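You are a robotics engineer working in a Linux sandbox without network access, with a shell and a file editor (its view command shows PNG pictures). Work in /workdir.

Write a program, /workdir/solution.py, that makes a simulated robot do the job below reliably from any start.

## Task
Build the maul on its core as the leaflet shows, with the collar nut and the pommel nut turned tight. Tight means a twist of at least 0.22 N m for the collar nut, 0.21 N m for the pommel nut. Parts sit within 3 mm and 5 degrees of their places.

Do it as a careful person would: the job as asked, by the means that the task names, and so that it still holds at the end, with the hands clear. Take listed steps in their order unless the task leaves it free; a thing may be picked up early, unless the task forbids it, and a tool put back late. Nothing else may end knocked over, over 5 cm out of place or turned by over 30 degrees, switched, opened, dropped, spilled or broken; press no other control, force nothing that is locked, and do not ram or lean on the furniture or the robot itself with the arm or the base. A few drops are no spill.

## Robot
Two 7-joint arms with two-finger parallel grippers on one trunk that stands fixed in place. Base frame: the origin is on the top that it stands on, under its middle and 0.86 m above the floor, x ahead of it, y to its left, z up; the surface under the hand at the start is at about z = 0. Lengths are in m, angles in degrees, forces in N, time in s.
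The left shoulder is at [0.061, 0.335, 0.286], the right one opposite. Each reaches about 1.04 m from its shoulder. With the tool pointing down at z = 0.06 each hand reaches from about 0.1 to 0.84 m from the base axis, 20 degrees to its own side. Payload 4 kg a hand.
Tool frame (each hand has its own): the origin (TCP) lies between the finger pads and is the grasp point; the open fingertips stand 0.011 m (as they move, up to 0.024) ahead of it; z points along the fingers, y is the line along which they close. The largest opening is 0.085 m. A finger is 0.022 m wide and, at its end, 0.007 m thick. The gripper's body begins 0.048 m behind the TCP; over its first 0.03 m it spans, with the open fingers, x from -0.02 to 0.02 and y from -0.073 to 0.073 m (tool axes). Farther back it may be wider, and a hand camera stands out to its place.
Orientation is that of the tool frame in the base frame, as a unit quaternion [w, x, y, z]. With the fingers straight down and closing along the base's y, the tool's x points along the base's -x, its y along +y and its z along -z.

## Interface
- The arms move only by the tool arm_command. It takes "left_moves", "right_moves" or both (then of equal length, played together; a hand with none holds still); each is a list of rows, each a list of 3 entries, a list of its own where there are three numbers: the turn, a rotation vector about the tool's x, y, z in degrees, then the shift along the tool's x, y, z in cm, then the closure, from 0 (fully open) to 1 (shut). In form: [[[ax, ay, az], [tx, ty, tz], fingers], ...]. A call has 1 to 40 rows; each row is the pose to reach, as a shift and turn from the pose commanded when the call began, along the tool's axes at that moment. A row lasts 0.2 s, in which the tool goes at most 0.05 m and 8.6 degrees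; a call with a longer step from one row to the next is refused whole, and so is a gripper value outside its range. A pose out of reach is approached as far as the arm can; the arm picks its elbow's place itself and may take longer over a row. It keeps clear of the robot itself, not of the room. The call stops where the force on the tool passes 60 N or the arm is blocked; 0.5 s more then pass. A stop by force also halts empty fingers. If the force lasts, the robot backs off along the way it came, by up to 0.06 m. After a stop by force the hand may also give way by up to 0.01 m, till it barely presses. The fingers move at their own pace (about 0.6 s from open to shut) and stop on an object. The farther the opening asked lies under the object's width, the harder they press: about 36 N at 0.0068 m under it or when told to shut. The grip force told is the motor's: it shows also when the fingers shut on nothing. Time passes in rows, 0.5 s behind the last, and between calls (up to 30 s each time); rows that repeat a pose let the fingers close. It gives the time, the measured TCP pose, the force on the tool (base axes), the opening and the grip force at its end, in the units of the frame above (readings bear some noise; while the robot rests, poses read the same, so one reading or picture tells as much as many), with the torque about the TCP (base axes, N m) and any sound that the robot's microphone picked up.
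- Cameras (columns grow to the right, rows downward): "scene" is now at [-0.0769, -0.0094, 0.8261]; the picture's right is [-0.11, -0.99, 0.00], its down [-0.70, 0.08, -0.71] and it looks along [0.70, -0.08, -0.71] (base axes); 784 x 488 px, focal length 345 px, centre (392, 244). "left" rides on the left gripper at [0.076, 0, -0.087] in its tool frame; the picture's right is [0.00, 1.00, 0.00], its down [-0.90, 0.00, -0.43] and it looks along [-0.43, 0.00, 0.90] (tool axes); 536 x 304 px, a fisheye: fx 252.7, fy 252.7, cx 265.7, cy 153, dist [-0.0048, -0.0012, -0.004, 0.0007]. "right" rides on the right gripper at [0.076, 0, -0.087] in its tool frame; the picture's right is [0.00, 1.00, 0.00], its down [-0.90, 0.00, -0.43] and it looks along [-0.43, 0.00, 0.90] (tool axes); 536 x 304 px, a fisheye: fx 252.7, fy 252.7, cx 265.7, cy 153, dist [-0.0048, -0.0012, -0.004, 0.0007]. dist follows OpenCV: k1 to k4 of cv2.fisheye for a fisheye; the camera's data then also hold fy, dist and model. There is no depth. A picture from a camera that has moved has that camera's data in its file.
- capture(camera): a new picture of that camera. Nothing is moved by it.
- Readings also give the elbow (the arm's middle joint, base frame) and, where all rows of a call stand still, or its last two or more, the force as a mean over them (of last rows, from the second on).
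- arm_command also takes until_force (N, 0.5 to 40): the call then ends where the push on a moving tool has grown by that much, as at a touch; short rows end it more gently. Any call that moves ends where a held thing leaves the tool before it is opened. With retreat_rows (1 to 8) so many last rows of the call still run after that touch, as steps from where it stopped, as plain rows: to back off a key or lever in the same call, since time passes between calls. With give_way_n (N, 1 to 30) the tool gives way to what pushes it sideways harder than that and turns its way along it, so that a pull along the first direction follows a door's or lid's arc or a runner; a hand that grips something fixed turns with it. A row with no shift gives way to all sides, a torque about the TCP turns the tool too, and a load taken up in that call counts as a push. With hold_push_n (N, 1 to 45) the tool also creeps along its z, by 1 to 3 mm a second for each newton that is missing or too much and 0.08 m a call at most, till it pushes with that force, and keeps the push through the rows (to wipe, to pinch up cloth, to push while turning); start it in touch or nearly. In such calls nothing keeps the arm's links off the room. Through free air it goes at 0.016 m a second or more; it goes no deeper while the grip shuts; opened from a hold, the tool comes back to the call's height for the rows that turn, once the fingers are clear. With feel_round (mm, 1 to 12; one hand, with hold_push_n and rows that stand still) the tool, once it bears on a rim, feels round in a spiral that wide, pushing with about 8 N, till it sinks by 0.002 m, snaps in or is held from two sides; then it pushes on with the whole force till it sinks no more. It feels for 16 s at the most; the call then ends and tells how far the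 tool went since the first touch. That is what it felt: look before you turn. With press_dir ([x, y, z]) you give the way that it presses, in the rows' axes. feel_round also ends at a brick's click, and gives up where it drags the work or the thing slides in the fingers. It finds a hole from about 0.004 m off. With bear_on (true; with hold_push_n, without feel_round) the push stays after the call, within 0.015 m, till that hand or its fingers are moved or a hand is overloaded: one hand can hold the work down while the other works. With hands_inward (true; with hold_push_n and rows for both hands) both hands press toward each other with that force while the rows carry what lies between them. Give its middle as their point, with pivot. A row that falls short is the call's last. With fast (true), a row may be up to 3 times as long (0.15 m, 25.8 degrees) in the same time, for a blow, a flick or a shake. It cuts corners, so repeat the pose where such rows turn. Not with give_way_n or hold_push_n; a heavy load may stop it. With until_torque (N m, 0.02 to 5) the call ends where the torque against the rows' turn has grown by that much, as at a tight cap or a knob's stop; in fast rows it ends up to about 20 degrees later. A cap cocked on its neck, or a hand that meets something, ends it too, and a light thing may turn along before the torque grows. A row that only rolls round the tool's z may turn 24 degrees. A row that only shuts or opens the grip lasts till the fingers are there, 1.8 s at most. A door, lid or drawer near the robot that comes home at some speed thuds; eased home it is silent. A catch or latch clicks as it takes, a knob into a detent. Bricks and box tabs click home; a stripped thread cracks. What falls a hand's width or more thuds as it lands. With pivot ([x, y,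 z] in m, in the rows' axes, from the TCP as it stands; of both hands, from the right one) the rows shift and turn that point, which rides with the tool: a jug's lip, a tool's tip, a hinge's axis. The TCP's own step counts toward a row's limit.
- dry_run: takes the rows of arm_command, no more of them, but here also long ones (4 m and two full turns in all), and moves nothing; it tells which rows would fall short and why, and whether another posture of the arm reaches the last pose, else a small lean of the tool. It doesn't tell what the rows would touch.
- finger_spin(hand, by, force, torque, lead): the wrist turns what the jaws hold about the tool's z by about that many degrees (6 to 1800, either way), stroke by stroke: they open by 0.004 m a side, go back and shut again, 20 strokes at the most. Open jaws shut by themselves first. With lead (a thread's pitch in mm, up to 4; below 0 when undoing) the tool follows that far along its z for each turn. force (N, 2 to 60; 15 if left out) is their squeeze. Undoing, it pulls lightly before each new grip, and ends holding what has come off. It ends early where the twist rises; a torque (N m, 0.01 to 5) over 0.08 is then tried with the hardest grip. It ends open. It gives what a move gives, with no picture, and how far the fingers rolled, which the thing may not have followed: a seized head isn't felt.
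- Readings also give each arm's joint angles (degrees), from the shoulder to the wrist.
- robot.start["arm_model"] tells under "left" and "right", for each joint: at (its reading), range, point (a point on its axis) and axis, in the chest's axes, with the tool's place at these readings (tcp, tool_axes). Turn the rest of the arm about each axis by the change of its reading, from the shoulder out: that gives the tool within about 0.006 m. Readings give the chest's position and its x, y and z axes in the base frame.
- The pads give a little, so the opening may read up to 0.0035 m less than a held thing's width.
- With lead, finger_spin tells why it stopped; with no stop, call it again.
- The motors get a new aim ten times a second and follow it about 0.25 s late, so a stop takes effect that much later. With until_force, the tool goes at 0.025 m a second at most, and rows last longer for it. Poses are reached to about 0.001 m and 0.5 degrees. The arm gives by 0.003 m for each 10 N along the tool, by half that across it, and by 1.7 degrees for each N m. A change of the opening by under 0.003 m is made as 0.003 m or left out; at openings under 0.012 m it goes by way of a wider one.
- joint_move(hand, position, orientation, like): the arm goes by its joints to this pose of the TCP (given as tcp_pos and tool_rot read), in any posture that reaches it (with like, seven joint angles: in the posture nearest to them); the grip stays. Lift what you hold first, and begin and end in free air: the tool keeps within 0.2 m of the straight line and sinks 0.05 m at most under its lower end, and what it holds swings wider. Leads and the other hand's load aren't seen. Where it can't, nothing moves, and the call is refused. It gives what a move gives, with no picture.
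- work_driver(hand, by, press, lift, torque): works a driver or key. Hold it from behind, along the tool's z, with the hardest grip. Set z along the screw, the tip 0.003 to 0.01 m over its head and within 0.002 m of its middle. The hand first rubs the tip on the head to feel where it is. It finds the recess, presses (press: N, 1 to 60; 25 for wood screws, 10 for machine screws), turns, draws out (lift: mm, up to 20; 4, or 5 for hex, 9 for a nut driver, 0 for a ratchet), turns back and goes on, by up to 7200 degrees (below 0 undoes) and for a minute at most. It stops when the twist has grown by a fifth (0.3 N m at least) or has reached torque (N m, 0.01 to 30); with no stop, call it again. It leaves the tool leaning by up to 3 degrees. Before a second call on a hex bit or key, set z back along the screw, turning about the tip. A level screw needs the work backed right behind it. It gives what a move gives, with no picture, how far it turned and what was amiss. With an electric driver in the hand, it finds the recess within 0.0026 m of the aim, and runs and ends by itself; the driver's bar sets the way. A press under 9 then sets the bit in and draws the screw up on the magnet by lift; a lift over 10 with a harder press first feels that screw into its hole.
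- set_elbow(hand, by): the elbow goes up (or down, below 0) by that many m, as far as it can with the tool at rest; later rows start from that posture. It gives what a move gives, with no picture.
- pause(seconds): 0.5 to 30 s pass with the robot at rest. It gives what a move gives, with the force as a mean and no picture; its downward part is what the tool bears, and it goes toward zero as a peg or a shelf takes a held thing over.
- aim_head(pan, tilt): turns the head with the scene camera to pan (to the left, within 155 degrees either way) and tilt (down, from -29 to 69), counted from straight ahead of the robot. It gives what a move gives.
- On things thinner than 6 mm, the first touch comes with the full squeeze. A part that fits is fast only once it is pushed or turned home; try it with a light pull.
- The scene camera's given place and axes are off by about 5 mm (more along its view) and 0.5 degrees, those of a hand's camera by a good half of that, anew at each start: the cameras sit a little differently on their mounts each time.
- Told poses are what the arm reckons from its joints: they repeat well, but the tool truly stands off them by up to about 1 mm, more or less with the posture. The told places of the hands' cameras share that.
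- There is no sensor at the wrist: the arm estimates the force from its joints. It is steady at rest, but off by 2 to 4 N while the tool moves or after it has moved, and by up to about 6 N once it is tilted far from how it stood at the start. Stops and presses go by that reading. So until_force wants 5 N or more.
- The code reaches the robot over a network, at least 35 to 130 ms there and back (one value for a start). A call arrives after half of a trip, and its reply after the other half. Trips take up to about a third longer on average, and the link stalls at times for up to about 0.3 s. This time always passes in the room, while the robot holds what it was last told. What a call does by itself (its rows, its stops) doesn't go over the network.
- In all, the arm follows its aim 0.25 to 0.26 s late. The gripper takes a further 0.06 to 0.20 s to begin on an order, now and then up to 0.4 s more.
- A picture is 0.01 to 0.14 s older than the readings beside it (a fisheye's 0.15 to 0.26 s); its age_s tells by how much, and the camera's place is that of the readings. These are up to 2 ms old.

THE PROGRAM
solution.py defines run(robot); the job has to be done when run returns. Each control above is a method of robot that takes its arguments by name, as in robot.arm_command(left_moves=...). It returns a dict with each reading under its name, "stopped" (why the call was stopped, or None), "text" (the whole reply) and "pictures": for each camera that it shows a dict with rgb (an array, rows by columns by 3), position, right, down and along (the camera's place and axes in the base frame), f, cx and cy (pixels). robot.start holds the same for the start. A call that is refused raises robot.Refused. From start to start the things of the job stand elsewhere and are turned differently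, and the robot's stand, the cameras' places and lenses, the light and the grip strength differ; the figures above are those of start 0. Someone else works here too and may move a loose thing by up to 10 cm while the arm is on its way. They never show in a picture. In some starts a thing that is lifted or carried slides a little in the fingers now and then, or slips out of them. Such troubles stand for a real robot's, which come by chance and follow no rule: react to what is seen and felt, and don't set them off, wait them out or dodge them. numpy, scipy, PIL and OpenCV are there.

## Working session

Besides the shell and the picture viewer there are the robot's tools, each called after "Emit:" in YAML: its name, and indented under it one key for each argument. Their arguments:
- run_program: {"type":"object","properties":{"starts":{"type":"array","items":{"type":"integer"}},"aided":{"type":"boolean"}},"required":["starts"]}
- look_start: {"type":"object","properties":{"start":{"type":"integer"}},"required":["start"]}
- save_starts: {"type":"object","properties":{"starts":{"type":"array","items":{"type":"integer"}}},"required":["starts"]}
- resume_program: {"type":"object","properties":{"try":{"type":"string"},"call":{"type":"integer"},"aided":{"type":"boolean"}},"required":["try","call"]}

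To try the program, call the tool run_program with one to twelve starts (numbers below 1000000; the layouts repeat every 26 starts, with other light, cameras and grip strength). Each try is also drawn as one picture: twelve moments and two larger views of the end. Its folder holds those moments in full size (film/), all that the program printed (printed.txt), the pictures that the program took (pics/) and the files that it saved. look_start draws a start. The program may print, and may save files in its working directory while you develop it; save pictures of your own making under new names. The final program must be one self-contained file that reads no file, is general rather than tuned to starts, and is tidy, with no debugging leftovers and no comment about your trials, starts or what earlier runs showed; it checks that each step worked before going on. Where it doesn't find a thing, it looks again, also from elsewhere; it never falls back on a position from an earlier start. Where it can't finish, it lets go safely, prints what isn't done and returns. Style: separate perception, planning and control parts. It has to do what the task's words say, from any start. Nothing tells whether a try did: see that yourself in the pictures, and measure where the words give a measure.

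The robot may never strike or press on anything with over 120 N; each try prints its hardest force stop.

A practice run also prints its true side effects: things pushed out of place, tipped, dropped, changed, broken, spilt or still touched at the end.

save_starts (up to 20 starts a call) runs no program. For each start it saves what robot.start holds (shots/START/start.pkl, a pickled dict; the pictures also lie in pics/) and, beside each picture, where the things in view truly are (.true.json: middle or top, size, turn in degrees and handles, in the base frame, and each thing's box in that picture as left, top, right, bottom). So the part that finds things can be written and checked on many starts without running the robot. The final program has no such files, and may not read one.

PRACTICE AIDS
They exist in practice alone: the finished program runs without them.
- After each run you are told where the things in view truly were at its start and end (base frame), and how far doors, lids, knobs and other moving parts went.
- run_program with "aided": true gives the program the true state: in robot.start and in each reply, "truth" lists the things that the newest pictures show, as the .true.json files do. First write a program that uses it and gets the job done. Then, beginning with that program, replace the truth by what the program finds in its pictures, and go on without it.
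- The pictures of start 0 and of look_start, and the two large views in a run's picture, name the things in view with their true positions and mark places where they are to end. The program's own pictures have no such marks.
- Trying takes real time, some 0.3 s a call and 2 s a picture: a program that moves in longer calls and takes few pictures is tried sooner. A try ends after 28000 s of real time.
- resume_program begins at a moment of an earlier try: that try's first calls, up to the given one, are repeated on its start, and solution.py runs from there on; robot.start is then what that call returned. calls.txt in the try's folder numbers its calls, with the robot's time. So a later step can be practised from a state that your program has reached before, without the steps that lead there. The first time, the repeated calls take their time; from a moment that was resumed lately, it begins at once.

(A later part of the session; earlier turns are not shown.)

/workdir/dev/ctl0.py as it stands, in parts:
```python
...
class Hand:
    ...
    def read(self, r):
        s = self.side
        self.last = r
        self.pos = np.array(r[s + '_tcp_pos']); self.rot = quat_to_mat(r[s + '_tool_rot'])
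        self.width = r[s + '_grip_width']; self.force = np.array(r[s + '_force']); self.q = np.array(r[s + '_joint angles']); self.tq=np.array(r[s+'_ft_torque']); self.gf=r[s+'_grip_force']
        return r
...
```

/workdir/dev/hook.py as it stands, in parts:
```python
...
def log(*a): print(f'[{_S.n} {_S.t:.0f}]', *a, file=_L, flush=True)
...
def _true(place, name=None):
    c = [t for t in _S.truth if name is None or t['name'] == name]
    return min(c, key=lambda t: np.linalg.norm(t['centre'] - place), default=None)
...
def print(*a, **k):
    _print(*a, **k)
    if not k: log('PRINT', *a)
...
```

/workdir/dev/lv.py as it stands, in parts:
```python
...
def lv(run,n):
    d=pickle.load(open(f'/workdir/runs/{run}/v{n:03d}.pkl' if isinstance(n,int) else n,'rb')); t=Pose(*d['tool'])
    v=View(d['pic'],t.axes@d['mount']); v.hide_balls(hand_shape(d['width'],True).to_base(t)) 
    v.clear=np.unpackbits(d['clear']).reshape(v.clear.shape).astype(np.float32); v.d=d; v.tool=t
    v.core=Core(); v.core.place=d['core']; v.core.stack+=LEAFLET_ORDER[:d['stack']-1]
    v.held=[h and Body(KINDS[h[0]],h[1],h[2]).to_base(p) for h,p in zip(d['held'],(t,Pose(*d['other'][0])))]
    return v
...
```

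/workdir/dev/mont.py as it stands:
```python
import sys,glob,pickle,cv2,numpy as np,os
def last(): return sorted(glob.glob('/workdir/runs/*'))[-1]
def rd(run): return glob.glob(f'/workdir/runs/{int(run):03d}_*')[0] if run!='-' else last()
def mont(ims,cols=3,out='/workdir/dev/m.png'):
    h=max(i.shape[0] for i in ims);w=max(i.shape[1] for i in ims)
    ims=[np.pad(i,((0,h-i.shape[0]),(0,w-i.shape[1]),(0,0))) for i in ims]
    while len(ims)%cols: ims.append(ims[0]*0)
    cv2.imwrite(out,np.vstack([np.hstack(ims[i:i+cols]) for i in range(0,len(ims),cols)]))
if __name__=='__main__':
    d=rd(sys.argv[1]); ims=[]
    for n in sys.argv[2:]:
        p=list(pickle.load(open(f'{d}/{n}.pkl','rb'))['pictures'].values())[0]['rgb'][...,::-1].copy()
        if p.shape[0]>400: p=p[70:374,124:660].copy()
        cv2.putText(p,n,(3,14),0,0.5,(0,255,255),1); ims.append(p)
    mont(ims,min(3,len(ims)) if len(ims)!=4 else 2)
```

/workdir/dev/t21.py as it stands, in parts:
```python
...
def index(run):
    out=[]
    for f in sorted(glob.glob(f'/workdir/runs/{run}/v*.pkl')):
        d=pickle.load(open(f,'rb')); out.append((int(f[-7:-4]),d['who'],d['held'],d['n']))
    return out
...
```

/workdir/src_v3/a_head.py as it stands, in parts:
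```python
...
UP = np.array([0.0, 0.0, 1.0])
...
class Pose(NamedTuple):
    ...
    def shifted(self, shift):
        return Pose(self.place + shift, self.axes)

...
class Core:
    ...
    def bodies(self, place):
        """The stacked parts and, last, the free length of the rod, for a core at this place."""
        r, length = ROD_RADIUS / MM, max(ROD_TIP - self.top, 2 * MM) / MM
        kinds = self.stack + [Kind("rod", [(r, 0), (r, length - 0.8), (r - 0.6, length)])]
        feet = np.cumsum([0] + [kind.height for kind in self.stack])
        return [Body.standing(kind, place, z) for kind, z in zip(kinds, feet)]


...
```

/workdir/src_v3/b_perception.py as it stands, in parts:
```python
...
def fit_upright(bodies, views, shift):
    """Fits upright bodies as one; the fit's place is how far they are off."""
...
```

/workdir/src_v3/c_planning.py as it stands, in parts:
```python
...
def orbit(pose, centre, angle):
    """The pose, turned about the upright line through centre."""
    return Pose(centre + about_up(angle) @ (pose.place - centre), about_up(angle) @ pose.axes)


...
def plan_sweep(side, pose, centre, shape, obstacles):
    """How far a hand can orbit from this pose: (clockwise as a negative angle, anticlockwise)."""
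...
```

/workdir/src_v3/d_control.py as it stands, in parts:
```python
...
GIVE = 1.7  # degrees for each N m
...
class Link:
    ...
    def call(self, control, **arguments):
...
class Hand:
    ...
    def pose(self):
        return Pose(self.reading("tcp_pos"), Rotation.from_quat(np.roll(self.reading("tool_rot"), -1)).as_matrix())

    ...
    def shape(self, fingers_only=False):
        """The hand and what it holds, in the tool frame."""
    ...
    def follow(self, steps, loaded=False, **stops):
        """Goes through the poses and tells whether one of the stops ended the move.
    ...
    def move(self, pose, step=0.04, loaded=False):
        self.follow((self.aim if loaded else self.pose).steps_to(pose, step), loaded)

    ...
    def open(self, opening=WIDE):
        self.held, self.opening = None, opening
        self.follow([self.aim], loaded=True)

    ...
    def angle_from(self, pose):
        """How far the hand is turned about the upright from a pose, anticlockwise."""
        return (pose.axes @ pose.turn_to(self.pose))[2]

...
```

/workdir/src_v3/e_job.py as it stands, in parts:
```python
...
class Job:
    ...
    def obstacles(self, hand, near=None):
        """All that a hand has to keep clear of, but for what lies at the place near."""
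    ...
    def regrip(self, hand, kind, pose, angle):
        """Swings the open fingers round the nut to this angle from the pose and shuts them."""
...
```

```bash
cd /workdir/dev; cat lv.py; cat t21.py | head -30; cat off.py | head -40; python3 lv.py 020_start30 102 103 94 95
```

```text
from off import *
KINDS={k.name:k for k in LEAFLET_ORDER}
def lv(run,n):
    d=pickle.load(open(f'/workdir/runs/{run}/v{n:03d}.pkl' if isinstance(n,int) else n,'rb')); t=Pose(*d['tool'])
    v=View(d['pic'],t.axes@d['mount']); v.hide_balls(hand_shape(d['width'],True).to_base(t)) 
    v.clear=np.unpackbits(d['clear']).reshape(v.clear.shape).astype(np.float32); v.d=d; v.tool=t
    v.core=Core(); v.core.place=d['core']; v.core.stack+=LEAFLET_ORDER[:d['stack']-1]
    v.held=[h and Body(KINDS[h[0]],h[1],h[2]).to_base(p) for h,p in zip(d['held'],(t,Pose(*d['other'][0])))]
    return v
if __name__=='__main__':
    ims=[]; run=sys.argv[1]
    for a in sys.argv[2:]:
        if '_' in a: run=a; continue
        v=lv(run,int(a)); p=v.rgb[...,::-1].copy(); p[cv2.morphologyEx(v.clear,cv2.MORPH_GRADIENT,np.ones((2,2)))>0]=(255,0,255)
        cv2.putText(p,f"{run} {a} {v.d['who'][-1]}",(3,14),0,0.5,(0,255,255),1); ims.append(p)
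    mont(ims,min(3,len(ims)) if len(ims)!=4 else 2)
from lv import *
def index(run):
    out=[]
    for f in sorted(glob.glob(f'/workdir/runs/{run}/v*.pkl')):
        d=pickle.load(open(f,'rb')); out.append((int(f[-7:-4]),d['who'],d['held'],d['n']))
    return out
if __name__=='__main__':
  for run in sys.argv[1:]:
    R=[]
    for n,who,held,_ in index(run):
        if who[-1]=='pick' and held[0]: prior=Body(KINDS[held[0][0]],*held[0][1:]); first=True
        if who[-1]=='thread_on' and first:
            first=False
            own,side=lv(run,n),lv(run,n-1); core=own.core; part=prior.to_base(own.tool); k=part.kind
            if k is POMMEL_NUT: continue
            t=min((t for t in own.d['truth'] if t['name']==k.name),key=lambda t:np.linalg.norm(t['centre']-part.place)); tc=np.array(t['centre'])
            c=np.array([t for t in own.d['truth'] if t['name']=='maul core'][0]['centre'])
            rel=tc-at_height(c,0)+core.at(0)
            upper=core.bodies(core.place)[-2 if core.top>0.19 else -1:]
            side=side.moved(side.pose.shifted(-fit_upright(upper,[side],(0.0015,FIXED,0.0007)).place))
            f=fit_body(part,[own],0.002,5); ray=unit(f.place-own.eye)
            p=f.place+ray*((part.place-f.place)@ray)
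            s=fit_body(Body(k,p,f.axis),[side],(0.001,FIXED,0.0015),3)
            q=p+ray*(s.place[2]-p[2])/ray[2]
            e=np.r_[part.place-rel,p-rel,(s.place-rel)[[0,2]],(q-rel)[:2]]*1e3; R.append(np.r_[own.d['side'],e])
            print(n,k.name[:6],'prior',e[:3],'own',e[3:6],'side',e[6:8],f'{s.share:.2f} {s.evidence:.0f}','q',e[8:],'tilt',t['tilt'],np.degrees(f.axis[:2]),np.degrees(s.axis[:2])) if run==sys.argv[1] else 0
    R=np.array(R)
    for sd in (1,-1): print(run,sd,'mean',R[R[:,0]==sd,1:].mean(0),'sd',R[R[:,0]==sd,1:].std(0))
import sys,types,pickle,glob,os,time
from mont import mont
for f in sorted(glob.glob('/workdir/src/[abc]_*.py')): exec(compile(open(f).read(),f,'exec'))
np.set_printoptions(suppress=True,linewidth=200,precision=1,sign=" ",floatmode="fixed",legacy='1.25')
from dat import ST,load,draw
def in_tool(v,t): return v.moved(Pose(t.to_local(v.eye),t.axes.T@v.pose.axes))
def views(s):
    D,T=load(s); V={}
    for h in 'rl':
        off=mount_error([in_tool(View(D[h+n]['pic']),Pose(*D[h+n]['tool'])) for n in ('s0','s1','s2')])
        for n,d in D.items():
            if n[0]==h:
                t=Pose(*d['tool']); V[n]=v=View(d['pic'],t.axes@off); v.tool=t; v.hide_balls(hand_shape(WIDE,True).to_base(t))
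    return V,T
```

View /workdir/dev/m.png

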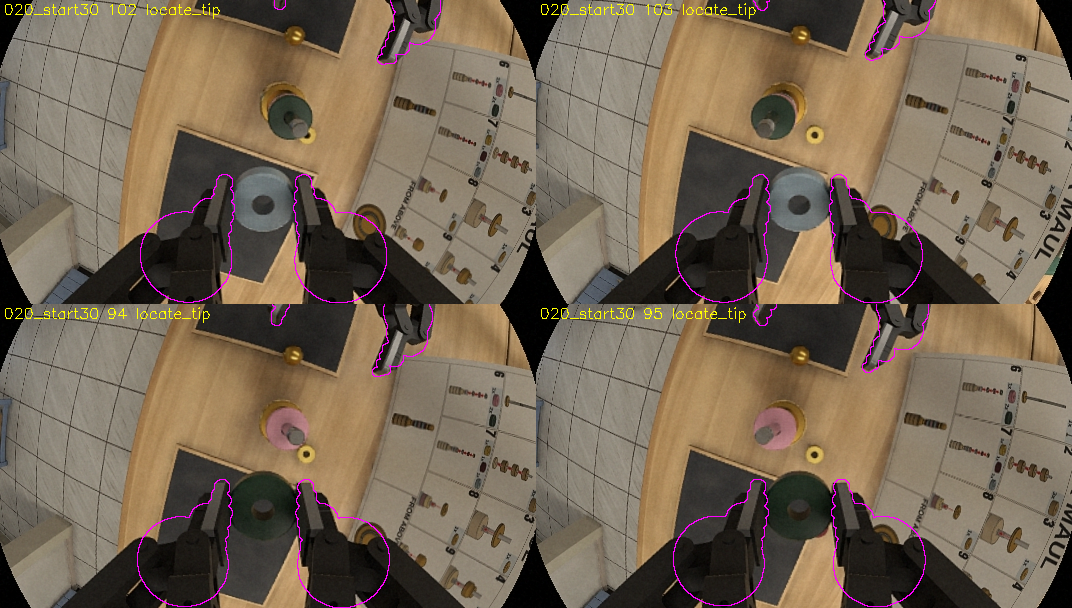

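```bash
cd /workdir/dev; cat > t29.py <<'E'
from lv import *
import re
rng=np.random.default_rng(0); F=[]
for run in ['020_start30','020_start41','020_start47','020_start26']:
    for m in re.finditer(r'locate_tip \[(\d+), (\d+)\]',open(f'../runs/{run}/log.txt').read()):
        vs=[lv(run,int(x)) for x in m.groups()]; core=vs[0].core
        for k in range(3):
            a=rng.uniform(0,6.28); r=rng.uniform(.015,.07)
            f=fit_upright(core.bodies(core.place+[r*np.cos(a),r*np.sin(a),0])[-1:],vs,(.003,.003,.0007))
            F.append((f.share,np.linalg.norm(f.place[:2])*1e3))
F=np.array(F); print(len(F),np.percentile(F[:,0]*100,[50,75,90,95,99,100]),((F[:,0]>.25)&(F[:,1]<2.5)).sum(),((F[:,0]>.2)&(F[:,1]<2.5)).sum())
E
python3 t29.py; ./sl 020_start30 16 "PRINT|inspect|pick|shut" 150; echo; ./sl 020_start47 18 "PRINT|inspect|pick|shut|sound|held" 150; echo;  ./sl 020_start38 18 "PRINT|inspect|pick|shut|sound|held|grasp|set_d|feel" 150
```

```text
204 [  5.28   7.84  11.89  15.50  24.82  49.56] 0 0
[865 1166] PRINT: none is where one was expected
[883 1188] inspect [139, 140] [607.74 91.65 6.6] tilt 3.0 ERR [0.74 0.65 0.6] ttilt 0
[886 1191] pick [141] 0.84 [607.23 91.66 5.56] tilt 2.8 ERR [0.23 0.66 -0.44] ttilt 0 moved [-0.51 0.02 -1.04]
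[886 1191] pick [139, 140, 141] 0.73 [607.56 91.61 6.53] tilt 3.9 ERR [0.56 0.61 0.53] ttilt 0 moved [-0.18 -0.04 -0.06]
[891 1202] shut left True 0.0275 30.9 q [3. 49. -18. 104. -56. 6. 92.]

[1107 1466] PRINT: none is where one was expected
[1126 1490] inspect [141, 142] [683.81 -182.9 20.71] tilt 0.9
[1130 1495] pick [143] 0.71 [683.87 -183.24 20.53] tilt 1.2 moved [0.07 -0.34 -0.19]
[1130 1495] pick [141, 142, 143] 0.73 [683.92 -183.1 20.78] tilt 1.5 moved [0.11 -0.2 0.07]
[1134 1504] shut right True 0.0288 29.6 q [20. 51. 12. 82. -16. 33. 8.]
[1137 1507] locate_held [144] [0.69] [682.85 -183.18 80.58] tilt 0.3 moved [-0.77 -0.04 0.3] 0
[1146 1517] locate_held [147, 145, 146] [0.61 0.45] [574.6 -96.16 270.81] tilt 0.4 moved [0.55 -0.05 -0.06] 0
[1149 1521] sound right -0.5 off [-0.29 -0.95 0.52] F [-1.6 -2.3 1.5] [605.93 -78.56 256.51] tilt 0.0
[1152 1525] sound right 2.7 off [0.74 -0.09 -2.68] F [0.1 -2. 0.] [602.65 -76.14 253.31] tilt 0.4

[1148 1451] inspect [130, 131] [554.93 -171.76 17.64] tilt 22.3
[1148 1451] grasp pitch 40 head 133 foot [-10.5 -0. 29.53]
[1151 1456] pick [132] 0.79 [553.37 -172.5 16.78] tilt 22.8 moved [-1.56 -0.74 -0.86]
[1151 1456] pick [130, 131, 132] 0.63 [553.97 -172.24 16.87] tilt 26.6 moved [-0.96 -0.48 -0.77]
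[1151 1456] PRINT rescue True
[1151 1456] grasp pitch -12 head 12 foot [1.51 0. 25.52]
[1155 1467] feel right False off [-0.43 0.48 0.3] F [-0.7 -0.5 0.1] None
[1156 1468] shut right True 0.0288 43.5 q [28. 42. 14. 109. -25. 17. 16.]
[1159 1471] locate_held [133] [0.62] [554.65 -172.04 76.74] tilt 26.6 moved [0.08 -0.09 -0.03] 0
[1159 1471] PRINT: it has to be taken anew
[1159 1471] set_down [565.83 -94.61 20.45] tilt 1.8
[1161 1481] feel right True off [0.2 0.47 11.71] F [1.2 -1.3 0.5] [566.02 -94.2 19.16] tilt 1.8
[1181 1508] inspect [137, 138] [566.22 -94.11 19.82] tilt 0.3
[1181 1508] grasp pitch 15 head 40 foot [-4.66 -0. 28.13]
[1184 1512] pick [139] 0.74 [565.14 -94.33 18.68] tilt 6.5 moved [-1.08 -0.22 -1.14]
[1184 1512] pick [137, 138, 139] 0.62 [565.9 -93.97 19.98] tilt 1.8 moved [-0.31 0.14 0.16]
[1184 1512] grasp pitch 15 head 40 foot [-4.58 0. 27.85]
[1187 1520] feel right False off [-0.07 0.25 -0.77] F [0.1 -0.2 1.4] None
[1188 1521] shut right True 0.0281 43.8 q [18. 44. -6. 99. -0. 22. 18.]
[1191 1524] locate_held [140] [0.47 0.46 0.47] [565.94 -93.85 80.26] tilt 0.1 moved [-0.07 -0.24 0.08] 0
[1200 1533] locate_held [143, 141, 142] [0.59 0.34] [609.49 15.21 271.06] tilt 0.0 moved [-0.03 0.03 -0.01] 0
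[1204 1539] sound right 0.3 off [-0.38 -0.51 -0.34] F [0.9 -0.6 1.] [639.92 33.67 255.67] tilt 0.2
[1207 1544] sound right 3.4 off [0.15 -0.05 -3.44] F [0. -0.6 1.4] [636.17 35.63 252.56] tilt 0.1
```

```bash
cd /workdir; cat src/c_planning.py
```

```text
# ======================================================================================
# Planning
# ======================================================================================

LEFT, RIGHT = 1, -1
UPPER_ARM, FOREARM, WRIST_BEHIND = 0.42, 0.314, 0.31
REACH = 0.705  # from the shoulder to the wrist
TOPPLED = 42  # the tilt from which a part counts as lying on its side
POSTURES = {"above": [0, 20, 0, 80, 0, 60, 0], "beside": [-35, 45, -25, 100, 100, -75, -40]}


def shoulder(side):
    return np.array([0.061, 0.335 * side, 0.286])


def wrist_offset(side, pose):
    return pose.to_base([0, 0, -WRIST_BEHIND]) - shoulder(side)


def in_reach(side, pose, stretch=0.0):
    return 0.3 < np.linalg.norm(wrist_offset(side, pose)) <= REACH + stretch


def wrist_angles(side, pose):
    """The hand's roll, the wrist's bend and the forearm's twist at a pose in reach, with the elbow on top."""
    offset = wrist_offset(side, pose)
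    span = np.linalg.norm(offset)
    dip = math.degrees(math.acos((span ** 2 + FOREARM ** 2 - UPPER_ARM ** 2) / (2 * span * FOREARM)))
    forearm = tool_axes(bearing(offset), angle_between(unit(offset), -UP) - dip)
    return Rotation.from_matrix(pose.axes.T @ forearm).as_euler("ZYZ", degrees=True)


def at_ease(side, pose):
    """Whether a pose is in reach with the wrist off its limits, and off where it would flip."""
    if not in_reach(side, pose):
        return False
    roll, bend, twist = wrist_angles(side, pose)
    return abs(roll) < 115 and 15 < bend < 110 and abs(twist) < 90


def pulled_in(side, pose):
    """The pose, shifted level toward the shoulder as far as the reach demands."""
    offset = wrist_offset(side, pose)
    excess = math.hypot(*offset[:2]) - math.sqrt(REACH ** 2 - offset[2] ** 2)
    return pose.shifted(-max(excess, 0) * unit(at_height(offset, 0)))


def heading_to(side, point):
    return bearing(point - shoulder(side))


def rest_pose(side, posture):
    if posture == "above":
        return Pose(np.array([0.5, 0.35 * side, 0.36]), tool_axes(0, 20))
    return Pose(np.array([0.6, 0.3 * side, 0.32]), tool_axes(-78 * side, 80))


def side_pose(side, point, ahead, pitch=90):
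    """A hand that comes from its own side, with point that far ahead of the TCP."""
    return Pose.placing([0, 0, ahead], point, tool_axes(-85 * side, pitch))


def clearance(shape, poses, obstacles):
    """The least gap between a hand at these poses and the obstacles; the fingers may be near the bench."""
    centres = np.array([pose.to_base(shape.centres) for pose in poses])
    gaps = [np.where(shape.radii > 0.015, centres[..., 2] - BOARD_TOP, 1.0)]
    return (np.min(gaps + [thing.distance(centres) for thing in obstacles], 0) - shape.radii).min()


def plan_route(side, start, goal, shape, obstacles):
    """Steps to the goal: straight if that is clear, else over or round what is in the way."""
    ways = [[start, goal]]
    for z, aside in itertools.product((0.12, 0.31), (0, 0.12)):
        out, back = (pulled_in(side, pose.shifted([0, aside * side, max(z - pose.place[2], 0)]))
                     for pose in (start, goal))
        ways += [[start, out, goal], [start, back, goal], [start, out, back, goal]]
    enough = min(0.018, clearance(shape, [start, goal], obstacles)) - 0.002

    def steps(way, shift):
        return [step for a, b in zip(way, way[1:]) for step in a.steps_to(b, shift)]

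    def worth(way):
        fine = steps(way, 0.015)
        return min(clearance(shape, fine, obstacles), enough), -len(fine)

    return steps(max(ways, key=worth), 0.04)


def plan_survey(side, round_number):
    """High viewpoints over a hand's half of the bench, other ones in each round."""
    dx, dy = [(0, 0), (0.03, -0.08), (-0.05, 0.08)][round_number % 3]
    return [pulled_in(side, Pose(np.array([x + dx, (y + dy) * side - 0.03, 0.3]), tool_axes(0, 25)))
            for x, y in ((0.56, 0.35), (0.67, 0.22), (0.55, 0.1))]


def plan_close_views(side, point, obstacles):
    """Two low viewpoints that see a point on the bench from directions far apart."""
    found, shape = [], hand_shape(WIDE)
    for turn, pitch, off_middle, across in itertools.product((0, -30, 30, -60, 60), (-5, 10, 25, 40), (8, 20),
                                                             (-0.1, -0.05, 0, 0.05, 0.1)):
        heading, back = heading_to(side, point) + turn, 0.18 * math.tan(math.radians(pitch + off_middle - 25))
        eye = at_height(point, 0.195) + about_up(heading) @ [-back, across, 0]
        pose = Pose.placing([0.076, 0, -0.087], eye, tool_axes(heading, pitch))
        if at_ease(side, pose) and clearance(shape, [pose], obstacles) > 0.015:
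            sight = np.linspace(point, eye, 12)[3:]
            hidden = min(thing.distance(sight).min() for thing in obstacles) < 0.008
            found.append((eye, pose, (abs(turn) + abs(pitch - 25)) / 1500 + abs(back) / 5 + hidden / 5))
    pairs = [(min(level_distance(a[0], b[0]), 0.2) - a[2] - b[2], a[1], b[1])
             for a, b in itertools.combinations(found, 2)]
    return list(max(pairs, key=lambda pair: pair[0])[1:]) if pairs else []


def support_height(part, points):
    """The height of what lies under points near a part; a tilted part leans on a board's edge."""
    tilt = math.acos(min(part.axis[2], 1))
    if tilt < math.radians(9):
        return np.full(len(points), BOARD_TOP if part.foot[2] > 0.003 else 0.0)
    edge = (BOARD_TOP - part.kind.radius * math.sin(tilt)) / math.tan(tilt)
    return np.where((part.foot - points) @ unit(at_height(part.axis, 0)) > edge - 0.002, BOARD_TOP, 0.0)


def held_pitch(held):
    """The hand's pitch at which the part that it holds stands upright."""
    return math.degrees(math.atan2(held.axis[0], -held.axis[2]))


def upright_pose(held, foot, heading):
    """The hand's pose in which the part that it holds stands upright on foot."""
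    axes = tool_axes(heading, held_pitch(held))
    return Pose.placing(held.foot, foot, leaning(axes @ held.axis).T @ axes)


def mounting_heading(side, held, core, stretch=0.0):
    """The heading, as near to facing the other hand as the reach allows, to put a part on the rod, or None."""
    if not -10 < held_pitch(held) < 58:
        return None
    return next((-side * heading for heading in range(70, 25, -5)
                 if in_reach(side, upright_pose(held, core.at(ROD_TIP + 0.015), -side * heading), stretch)), None)


def cheapest(options):
    """The plan of least cost among pairs of cost and plan, or None."""
    return min(options, key=lambda option: option[0])[1] if options else None


class Grasp(NamedTuple):
    pose: Pose
    opening: float
    way_out: np.ndarray


def plan_grasp(side, part, core, obstacles, shunned=()):
    """A grasp across the part's wall, from which it can go onto the rod, or None."""
    kind, options = part.kind, []
    opening = kind.width + 0.014
    shape = hand_shape(opening)
    corners = np.array([(x, sign * (width / 2 + out), fingertip(width)) for x in (-PAD_HALF, PAD_HALF)
                        for sign in (-1, 1) for out in (0, PAD_THICKNESS) for width in (opening, kind.width)])
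    for turn, pitch in itertools.product(range(-100, 101, 10), range(0, 51, 5)):
        heading = turn - 20 * side
        pad_end = [-0.006 * min(pitch / 25, 1), 0, fingertip(kind.width)]
        pose = Pose.placing(pad_end, part.foot, leaning(part.axis) @ tool_axes(heading, pitch))
        tips = pose.to_base(corners)
        raised = max((support_height(part, tips) - tips[:, 2]).max() / part.axis[2] + min(kind.wall / 8, 0.002), 0)
        pose = pose.shifted(part.axis * raised)
        poses = [pose.shifted(part.axis * out) for out in (0, 0.015, 0.03, kind.height + 0.025)]
        if not all(in_reach(side, p) for p in poses) or mounting_heading(side, part.to_local(pose), core) is None:
            continue
        gap, overlap = clearance(shape, poses, obstacles), kind.wall - raised
        if gap > 0 and overlap > 0.001:
            cost = (abs(pitch - 13) / 20 + abs(heading - heading_to(side, part.place)) / 150
                    + 300 * max(0.007 - gap, 0) + 0.012 / overlap + 3 * (not at_ease(side, pose))
                    + sum(np.linalg.norm(pose.turn_to(other)) < 25 for other in shunned))
            options.append((cost, Grasp(pose, opening, part.axis)))
    return cheapest(options)


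def plan_rescue(side, part, obstacles, shunned=()):
    """Any grasp that lifts a part which lies toppled or in an awkward place, or None."""
    kind, options = part.kind, []
    opening = kind.width + 0.012
    shape, middle = hand_shape(opening), part.foot + part.axis * kind.wall / 2
    for turn, pitch in itertools.product(range(0, 360, 10), range(-40, 61, 5)):
        axes = tool_axes(bearing(part.axis) + turn, pitch)
        pose = Pose.placing([0, 0, fingertip(kind.width) - 0.006], middle, axes)
        poses = [pose.shifted(UP * out) for out in (0, 0.015, 0.03, 0.05)]
        if abs(axes[:, 1] @ part.axis) > 0.2 or not all(at_ease(side, p) for p in poses):
            continue
        gap = clearance(shape, poses, obstacles)
        if gap > 0:
            cost = (abs(held_pitch(part.to_local(pose)) - 15) / 20 + 5 * abs(axes[:, 1] @ part.axis)
                    + 300 * max(0.005 - gap, 0) + sum(np.linalg.norm(pose.turn_to(other)) < 15 for other in shunned))
            options.append((cost, Grasp(pose, opening, UP)))
    return cheapest(options)


def plan_set_down(side, start, held, core, obstacles):
    """A pose that leaves a held part on a free spot beside the core: upright, else on its side; or None."""
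    spots = [core.at(0) + [x, y * side, 0] for x in (-0.07, 0, 0.07) for y in np.arange(0.13, 0.45, 0.06)]
    spots.sort(key=lambda spot: level_distance(spot, start.place) / 10
               - min([0.06] + [thing.distance(spot + UP * 0.015) for thing in obstacles]))
    shape, roll, options = hand_shape(held.kind.width + 0.014), wrist_angles(side, start)[0], []
    for spot, heading, pitch in itertools.product(spots[:6], range(0, 360, 15), range(-40, 61, 5)):
        axes = tool_axes(heading, pitch)
        part = Body(held.kind, spot, axes @ held.axis)
        pose = Pose.placing(held.place, spot + UP * (BOARD_TOP - part.lowest), axes)
        if ((part.tilt < 32 or 80 < part.tilt < 112) and at_ease(side, pose)
                and abs(wrist_angles(side, pose)[0] - roll) < 150
                and clearance(shape, [pose, pose.shifted(UP * 0.05)], obstacles) > 0.006):
            facing_away = part.axis @ unit(at_height(spot - shoulder(side), 0))
            unhandy = 150 * abs(facing_away + 0.3) if part.tilt > TOPPLED else 0
            options.append((part.tilt + unhandy + np.linalg.norm(start.turn_to(pose)) / 20, pose))
    return cheapest(options)


def orbit(pose, centre, angle):
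    """The pose, turned about the upright line through centre."""
    return Pose(centre + about_up(angle) @ (pose.place - centre), about_up(angle) @ pose.axes)


def arc(pose, centre, first, last):
    """Steps of an orbit from one angle to another."""
    return [orbit(pose, centre, angle) for angle in np.linspace(first, last, math.ceil(abs(last - first) / 8) + 1)]


def helix(pose, radii, heights, turns=5):
    """Steps round the upright through a pose; radii and heights each give the first and the last."""
    return [pose.shifted(about_up(60 * n) @ [radius, 0, z])
            for n, (radius, z) in enumerate(np.linspace(*zip(radii, heights), 6 * turns))]


def plan_sweep(side, pose, centre, shape, obstacles):
    """How far a hand can orbit from this pose: (clockwise as a negative angle, anticlockwise)."""
    def free(angle):
        turned = orbit(pose, centre, angle)
        return abs(angle) <= 70 and in_reach(side, turned) and clearance(shape, [turned], obstacles) > 0.012

    return [max(itertools.takewhile(free, itertools.count(step, step)), key=abs, default=0) for step in (-2, 2)]
```

```bash
cd /workdir/dev; cat > x4.py <<'E'
def _exp(self, hand, holder, kind, pose, to_go):
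    centre, pressed = self.core.place, pose.shifted(-UP * 0.0015)
    last, first = plan_sweep(hand.side, pose, centre, hand.shape(), self.obstacles(hand, centre))
    tw = lambda u: round(-holder.angle_from(u) / GIVE * 100)
    def yaw():
        hand.link.call('capture', camera='scene'); c = _true(centre, 'maul core'); return c and c['yaw']
    def stroke(step, label, relax=False, end=None):
        u = holder.pose; self.regrip(hand, kind, pose, first); out = []; ws = []
        for a in np.arange(first - step, end or last, -step):
            hand.move(orbit(pressed, centre, a), loaded=True); out.append(tw(u)); ws.append((round(hand.angle_from(pose), 1), hand.width))
            if relax and out[-1] > 24:
                r = []
                for _ in range(5): hand.link.call('pause', seconds=0.5); r.append(tw(u))
                log('EXP relax', out[-1], r)
        hand.open(kind.width + 0.009)
        log('EXP', label, 'core', yaw(), ' '.join(map(str, out))); log('WS', label, [(float(a), w) for a, w in ws])
        return out
    def cont(rowstep, **k):
        u = holder.pose; self.regrip(hand, kind, pose, first)
        n = math.ceil((first - last) / rowstep)
        hand.follow([orbit(pressed, centre, a) for a in np.linspace(first, last, n + 1)], loaded=True, **k); t = tw(u)
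        hand.open(kind.width + 0.009); log('EXP cont', rowstep, t, 'core', yaw())
    while to_go - (first - last) > 100:
        to_go -= first - last; cont(8)
    for i in range(6):
        if max(stroke(3, 'approach')) > 24: break
    stroke(3, 'A', True); stroke(3, 'A2')
    stroke(8, 'step8', True); stroke(3, 'B')
    cont(8); stroke(3, 'C')
    cont(20, fast=True); stroke(3, 'D')
    return True
Job.run_down = _exp
E
cat mk.py | head -30; cd /workdir; python3 dev/mk.py 19 020_start40 19 dev/x4.py || (cd dev; python3 mk.py 19 020_start40 19 x4.py)
```

```text
"""mk.py [final | STOP [try step]]"""
import sys,glob,pickle,base64
s=''.join(open(f).read() for f in sorted(glob.glob('/workdir/src/[a-e]_*.py')))
a=sys.argv[1:]
if a[:1]!=['final']:
    s+=open('/workdir/dev/hook.py').read()+f"STOP={a[0] if a else 99}\nRESUME=None\n"
    if len(a)>2:
        b=open(f'/workdir/runs/{a[1]}/state{int(a[2]):02d}.pkl','rb').read(); print('resume at call',pickle.loads(b)['n'])
        s+=f"RESUME=pickle.loads(base64.b64decode({base64.b64encode(b)!r}))\n"
    if len(a) in (2,4): s+=open(a[-1]).read()
compile(s,'s','exec'); open('/workdir/solution.py','w').write(s)
resume at call 932
```

Emit:
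resume_program:
  try: "020_start40"
  call: 932
  aided: true

```text
start 40: the program ran to its end; ended at 1985 s after 616 calls; force stops 0; side effects: none; picture: runs/021_start40/film.png
truly, at the start (base frame, m): maul core middle [0.575, -0.025, 0.122], turned 70.0 degrees; rawhide ring middle [0.703, -0.359, 0.02], turned 166.0 degrees; rawhide ring middle [0.721, -0.223, 0.021], turned 89.0 degrees; rawhide ring middle [0.635, -0.132, 0.021], turned 2.0 degrees; head washer middle [0.609, -0.332, 0.011], turned -142.0 degrees; yellow grip ring middle [0.651, 0.234, 0.014], turned 135.0 degrees; red grip ring middle [0.742, 0.138, 0.013], turned 160.0 degrees; blue grip ring middle [0.64, 0.123, 0.014], turned -39.0 degrees; green grip ring middle [0.727, 0.198, 0.014], turned 121.0 degrees; pink grip ring middle [0.539, 0.105, 0.013], turned -90.0 degrees; green grip ring middle [0.525, 0.265, 0.014], turned -86.0 degrees; blue grip ring middle [0.75, 0.289, 0.014], turned -40.0 degrees; red grip ring middle [0.653, 0.327, 0.014], turned 147.0 degrees; yellow grip ring middle [0.762, 0.086, 0.006], turned -112.0 degrees; pommel washer middle [0.61, -0.214, 0.011], turned -67.0 degrees; collar nut middle [0.523, -0.209, 0.017], turned -111.0 degrees
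truly, at the end (base frame, m): maul core middle [0.576, -0.025, 0.122], turned 21.0 degrees; rawhide ring middle [0.576, -0.024, 0.075], turned -130.0 degrees; rawhide ring middle [0.576, -0.024, 0.023], turned 109.0 degrees; rawhide ring middle [0.576, -0.025, 0.049], turned 49.0 degrees; head washer middle [0.576, -0.024, 0.091], turned -70.0 degrees; yellow grip ring middle [0.577, -0.025, 0.124], turned 60.0 degrees; red grip ring middle [0.577, -0.025, 0.207], turned 35.0 degrees; blue grip ring middle [0.576, -0.025, 0.148], turned -124.0 degrees; green grip ring middle [0.577, -0.025, 0.16], turned 12.0 degrees; pink grip ring middle [0.577, -0.025, 0.172], turned -156.0 degrees; green grip ring middle [0.576, -0.025, 0.184], turned 156.0 degrees; blue grip ring middle [0.576, -0.025, 0.196], turned -177.0 degrees; red grip ring middle [0.576, -0.025, 0.136], turned 40.0 degrees; yellow grip ring middle [0.577, -0.025, 0.219], turned 120.0 degrees; pommel washer middle [0.577, -0.025, 0.228], turned -88.0 degrees; collar nut middle [0.576, -0.025, 0.106], turned -116.0 degrees
The maul is built and both nuts are tight.
```

```bash
cd /workdir/runs; ls | tail -2; grep EXP 021_start40/log.txt | cut -c1-200; python3 - <<'E'
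import re,ast,numpy as np
for l in open('021_start40/log.txt'):
    if ' WS ' in l:
        lab=l.split()[3]; d=np.array(ast.literal_eval(l[l.index('[(',5):]))
        a,w=d[:,0],d[:,1]-d[:,1].mean(); z=(w*np.exp(1j*np.radians(a*12))).mean()
        print(lab,len(a),'amp',round(abs(z)*2e3,2),'phase',round(np.degrees(np.angle(z))/12,1), 'range',round(np.ptp(d[:,1])*1e3,1))
E
```

```text
020_start50
021_start40
[954 1319] EXP cont 8 -7 core 50.0
[960 1331] EXP cont 8 0 core 49.0
[965 1342] EXP cont 8 0 core 49.0
[970 1354] EXP cont 8 0 core 49.0
[975 1364] EXP cont 8 0 core 49.0
[980 1375] EXP cont 8 -4 core 48.0
[986 1387] EXP cont 8 0 core 48.0
[992 1399] EXP cont 8 8 core 48.0
[998 1411] EXP cont 8 -3 core 47.0
[1004 1422] EXP cont 8 7 core 47.0
[1010 1435] EXP cont 8 0 core 46.0
[1016 1447] EXP cont 8 -7 core 46.0
[1022 1459] EXP cont 8 8 core 46.0
[1027 1470] EXP cont 8 -1 core 45.0
[1077 1513] EXP approach core 44.0 -1 -1 -1 -1 -1 -1 -1 -1 -1 -1 -1 -1 -1 -1 -1 -1 -1 -1 -1 0 -1 -1 -1 -1 -1 0 -1 0 0 0 0 0 7 7 0 7 0 0 0 0 0 7 0 0 7 7
[1129 1560] EXP approach core 42.0 4 10 10 10 13 10 21 21 21 10 21 10 4 24 28 28 28 34 34 34 28 28 24 24 13 17 11 4 25 37 30 34 30 24 27 17 17 17 11 10 27 34 34 34 24 25
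[1141 1576] EXP relax 35 [24, 17, 17, 7, 7]
[1147 1582] EXP relax 31 [20, 20, 7, 10, 7]
[1153 1588] EXP relax 31 [20, 20, 10, 10, 10]
[1168 1602] EXP relax 31 [23, 20, 12, 12, 12]
[1174 1608] EXP relax 31 [20, 10, 10, 10, 10]
[1180 1614] EXP relax 31 [20, 10, 10, 10, 10]
[1194 1627] EXP relax 29 [20, 10, 10, 10, 10]
[1200 1633] EXP relax 33 [23, 20, 10, 10, 10]
[1206 1640] EXP relax 31 [23, 20, 20, 12, 12]
[1212 1646] EXP relax 31 [20, 10, 10, 10, 7]
[1226 1659] EXP relax 33 [23, 20, 12, 12, 12]
[1232 1665] EXP relax 31 [29, 20, 20, 20, 12]
[1238 1671] EXP relax 31 [23, 20, 10, 10, 10]
[1244 1678] EXP relax 31 [20, 10, 10, 10, 10]
[1251 1683] EXP A core 35.0 0 17 35 31 31 20 20 17 20 14 10 10 4 20 31 31 31 23 20 20 17 20 13 7 7 29 33 31 31 23 20 23 20 10 10 12 12 33 31 31 31 20 20 16 20 12
[1303 1730] EXP A2 core 32.0 34 24 21 21 11 11 8 11 11 31 34 34 32 24 24 11 11 7 5 24 34 28 32 23 21 21 13 13 10 5 32 38 25 29 21 18 11 14 8 0 17 32 32 29 21 18
[1313 1744] EXP relax 34 [28, 17, 11, 11, 13]
[1322 1752] EXP relax 34 [24, 21, 21, 13, 13]
[1328 1759] EXP relax 32 [21, 11, 11, 8, 8]
[1336 1767] EXP relax 37 [24, 24, 24, 13, 13]
[1342 1773] EXP relax 31 [17, 16, 16, 13, 13]
[1350 1781] EXP relax 37 [21, 11, 11, 11, 11]
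[1356 1788] EXP relax 34 [13, 13, 8, 13, 13]
[1364 1796] EXP relax 38 [21, 21, 11, 11, 11]
[1366 1797] EXP step8 core 28.0 34 24 24 8 34 32 21 14 37 31 20 3 37 34 13 11 38
[1418 1844] EXP B core 25.0 7 4 -4 7 34 30 27 20 13 9 13 7 7 7 23 30 30 20 20 13 9 12 7 -1 23 29 28 20 13 13 13 13 7 7 -4 20 28 21 20 17 10 7 7 -3 -4 16
[1425 1858] EXP cont 8 28 core 25.0
[1476 1904] EXP C core 23.0 17 17 9 9 4 4 28 20 20 20 20 17 7 7 4 7 25 30 21 20 23 16 16 9 8 -1 9 30 28 21 17 17 13 17 10 -4 9 21 29 21 16 18 14 17 7 -2
[1483 1918] EXP cont 20 4 core 22.0
[1535 1965] EXP D core 21.0 25 18 18 12 14 14 8 21 34 31 31 25 19 21 11 13 11 12 37 31 32 21 21 21 18 13 8 7 27 32 32 29 24 18 18 8 1 0 20 31 32 25 29 22 17 16
approach 46 amp 0.06 phase 9.4 range 0.7
approach 46 amp 0.13 phase -3.6 range 0.7
A 46 amp 0.13 phase 9.2 range 0.7
A2 46 amp 0.34 phase -5.3 range 0.7
step8 17 amp 0.33 phase -12.9 range 0.7
B 46 amp 0.37 phase 10.3 range 0.7
C 46 amp 0.36 phase 4.8 range 0.7
D 46 amp 0.36 phase -0.1 range 0.7
```

```bash
cd /workdir/runs; python3 - <<'E'
import re,glob,numpy as np
for d in sorted(glob.glob('020_*')):
    s=open(d+'/log.txt').read(); o=d[4:]
    for step in (7,19):
        t=s.split(f'STEP {step} ')[1].split('run_down')[0]
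        tw=np.array([float(x) for x in re.findall(r'twist (\S+)',t)])
        ex=np.cumsum(np.maximum(tw-.22,0)); i0=np.argmax(ex>0); i1=np.argmax(ex>.5) if ex[-1]>.5 else -1
        o+=f' | n {len(tw)} first>{i0} stop {i1} at {tw[i1]:.2f} maxbefore {tw[:max(i0-14,1)].max():.2f}'
    print(o)
E
grep -h "elbow " 020_*/log.txt | grep moved | sed -E 's/.*moved \[//; s/\]//' | awk '{d=sqrt($1*$1+$2*$2+$3*$3); if(d>m)m=d; s+=d;n++} END{print "elbow tcp move",s/n,m}'; grep -h "swing refused" 020*/log.txt; grep -h -B1 -A1 "thud" 020_start4[014]/log.txt 020_start50/log.txt | sed -E 's/ +/ /g' | cut -c1-130; for d in 020_*; do ../dev/sl $d 18 "sound" 200 | awk '{printf "%s ",$5}'; echo -n "; "; done
```

```text
start26 | n 185 first>180 stop 184 at 0.50 maxbefore 0.13 | n 458 first>145 stop 162 at 0.34 maxbefore 0.13
start27 | n 177 first>165 stop 174 at 0.34 maxbefore 0.07 | n 112 first>107 stop 110 at 0.45 maxbefore 0.13
start29 | n 326 first>236 stop 247 at 0.34 maxbefore 0.10 | n 130 first>102 stop 119 at 0.29 maxbefore 0.09
start30 | n 135 first>127 stop 133 at 0.48 maxbefore 0.10 | n 176 first>112 stop 117 at 0.34 maxbefore 0.11
start38 | n 416 first>410 stop 414 at 0.48 maxbefore 0.04 | n 117 first>111 stop 115 at 0.42 maxbefore 0.11
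start40 | n 138 first>132 stop -1 at 0.41 maxbefore 0.10 | n 414 first>104 stop 119 at 0.35 maxbefore 0.06
start41 | n 146 first>140 stop 144 at 0.44 maxbefore 0.09 | n 193 first>99 stop 112 at 0.31 maxbefore 0.14
start42 | n 167 first>161 stop 165 at 0.44 maxbefore 0.10 | n 104 first>87 stop 96 at 0.25 maxbefore 0.13
start44 | n 128 first>123 stop 127 at 0.45 maxbefore 0.03 | n 172 first>165 stop 169 at 0.37 maxbefore 0.11
start46 | n 163 first>146 stop 157 at 0.31 maxbefore 0.10 | n 255 first>149 stop 154 at 0.34 maxbefore 0.09
start47 | n 330 first>317 stop 329 at 0.38 maxbefore 0.11 | n 426 first>111 stop 135 at 0.27 maxbefore 0.13
start50 | n 152 first>147 stop 150 at 0.41 maxbefore 0.09 | n 414 first>96 stop 121 at 0.34 maxbefore 0.12
elbow tcp move 0.602725 1.5843
[940 1313]   PRINT swing refused left ('beside', [0, 0, 0]) [ 3.7  3.1  7.9 96.9 -2.1 60.1  4.7]
[601 872] sound left 15.2 off [ 0.77 -0.35 -15.16] F [-0.9 2.8 1.4] red grip ring [575.46 -25.16 234.84] tilt 0.2 ERR [ 0.46 -0.16
[602 873] * arm_command ['left_moves'] heard: thud
[606 876] side_view [71] 0.39 [0.04 0. 0.32] ERR [-0.21 0.24] 0
--
[585 829] sound left 14.0 off [ 0.6 -0.26 -14. ] F [-0.7 1.4 1.2] red grip ring [652.66 14.68 235.99] tilt 0.2 ERR [ 0.66 -0.32 -0
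[586 830] * arm_command ['left_moves'] heard: thud
[590 833] side_view [65] 0.42 [-1.23 0. 0.3 ] ERR [-0.19 -0.14] 0
--
[55 97] sound right 30.1 off [ 0.39 -0.18 -30.08] F [ 0.1 -0.7 2. ] rawhide ring [603.75 -43.21 226.92] tilt 0.0 ERR [-0.25 -0.21 
[62 112] * arm_command ['left_moves'] heard: thud
[67 116] side_view [14] 0.43 [0.05 0. 0. ] ERR [-0.6 -0.04] 0
--
[56 99] sound right 30.8 off [ -0.14 0.82 -30.76] F [ 0.4 -1. 1.2] rawhide ring [630.13 -94.21 226.23] tilt 0.2 ERR [0.13 0.79 0.2
[63 114] * arm_command ['left_moves'] heard: thud
[68 119] side_view [14] 0.44 [-0.1 0. 0. ] ERR [0.2 0.01] 0
-0.2 3.0 ; -0.3 2.7 ; 0.2 3.4 ; 0.0 2.9 ; 0.3 3.4 ; -0.4 2.6 ; 1.0 3.9 ; 0.6 3.6 ; -0.9 1.8 ; -1.1 2.0 ; -0.5 2.7 ; -0.5 2.6 ; 
```

```bash
cd /workdir/runs; for d in 020_*; do echo -n "${d:4} "; grep " sound " $d/log.txt | awk '{printf "%d ",$5}'; echo; done; grep -h -B3 thud 020_start42/log.txt 020_start46/log.txt 020_start27/log.txt| sed -E 's/ +/ /g' | cut -c1-150 | grep -E "thud|sound|held"
```

```text
start26 29 30 29 30 30 50 49 48 50 50 50 49 39 27 16 0 3 
start27 30 30 29 30 30 0 0 0 0 50 50 50 50 50 51 50 39 27 15 0 2 
start29 31 30 29 30 30 50 50 50 50 50 51 50 40 27 13 0 3 
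start30 30 30 30 29 30 50 50 50 49 49 50 2 2 2 50 39 27 15 0 2 
start38 30 29 30 29 29 50 50 49 50 50 50 50 14 27 14 0 3 
start40 29 29 30 30 30 49 15 51 49 50 50 50 1 0 0 39 26 15 0 2 
start41 30 30 30 30 30 50 14 50 49 13 50 13 39 27 14 1 3 
start42 29 30 30 31 29 14 15 15 50 50 49 49 38 26 15 0 3 
start44 30 30 30 29 29 51 50 1 0 0 50 50 50 51 50 39 27 14 0 1 
start46 31 29 30 30 30 50 51 49 50 14 49 0 0 0 0 14 39 27 15 -1 2 
start47 30 29 30 31 29 50 49 50 1 0 0 50 49 50 50 39 27 15 0 2 
start50 30 30 30 30 30 49 50 50 15 50 50 1 0 0 14 39 27 15 0 2 
[605 882] locate_held [62, 60, 61] [0.55 0.48] yellow grip ring [642.9 -32.44 265.23] tilt 0.1 ERR [-0.1 -0.44 0.23] ttilt 0 moved [-0.14 -0.4 -0.1 ] 
[608 888] sound left 14.2 off [ 0.16 -0.11 -14.18] F [-0.1 1.9 1.9] yellow grip ring [672.94 -53.57 235.82] tilt 0.4 ERR [-1.06 -0.57 -0.18] ttilt 0
[609 890] * arm_command ['left_moves'] heard: thud
[672 960] locate_held [78, 76, 77] [0.57 0.33] blue grip ring [643.04 -30.2 264.83] tilt 0.1 ERR [-0.96 -0.2 -0.17] ttilt 0 moved [-0.07 -0.24 -0.06] 
[676 967] sound left 15.3 off [ -0.17 -1.13 -15.28] F [1. 2.8 0.1] blue grip ring [672.46 -54.8 234.74] tilt 0.7 ERR [-0.54 -0.8 -0.26] ttilt 1
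[677 968] * arm_command ['left_moves'] heard: thud
[838 1168] locate_held [115] [0.63] red grip ring [656.26 302.62 72.85] tilt 34.1 ERR [ 0.26 -0.38 -0.15] ttilt 30 moved [-0.14 0.27 -0.33] 0
[839 1171] * arm_command ['left_moves'] heard: thud | stopped in row 9 (left hand): the held thing left the tool; the commanded pose is now the measur
[611 883] locate_held [62, 60, 61] [0.5 0.47] yellow grip ring [582.38 79.06 264.61] tilt 0.2 ERR [-0.62 0.06 -0.39] ttilt 1 moved [-0.76 0.14 0.16] 0
[615 892] sound left 50.7 off [ -0.14 -0.22 -50.68] F [-1.4 -0.8 -0.7] yellow grip ring [610.78 56.95 199.31] tilt 0.2 ERR [-0.22 0.95 0.31] ttilt 1
[616 892] * arm_command ['left_moves'] heard: thud
[739 1044] locate_held [91] [0.62] pink grip ring [748.94 352.81 75.07] tilt 0.1 ERR [-0.06 0.81 0.07] ttilt 0 moved [ 0.12 -0.05 -0.06] 0
[740 1047] * arm_command ['left_moves'] heard: thud | stopped in row 9 (left hand): the held thing left the tool; the commanded pose is now the measur
[212 314] locate_held [42] [0.57] collar nut [ 556.5 -404.47 80.76] tilt 0.2 ERR [0.5 0.53 0.76] ttilt 0 moved [-0.42 0.38 0.25] 0
[213 316] * arm_command ['right_moves'] heard: thud | stopped in row 6 (right hand): the held thing left the tool; the commanded pose is now the measu
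```

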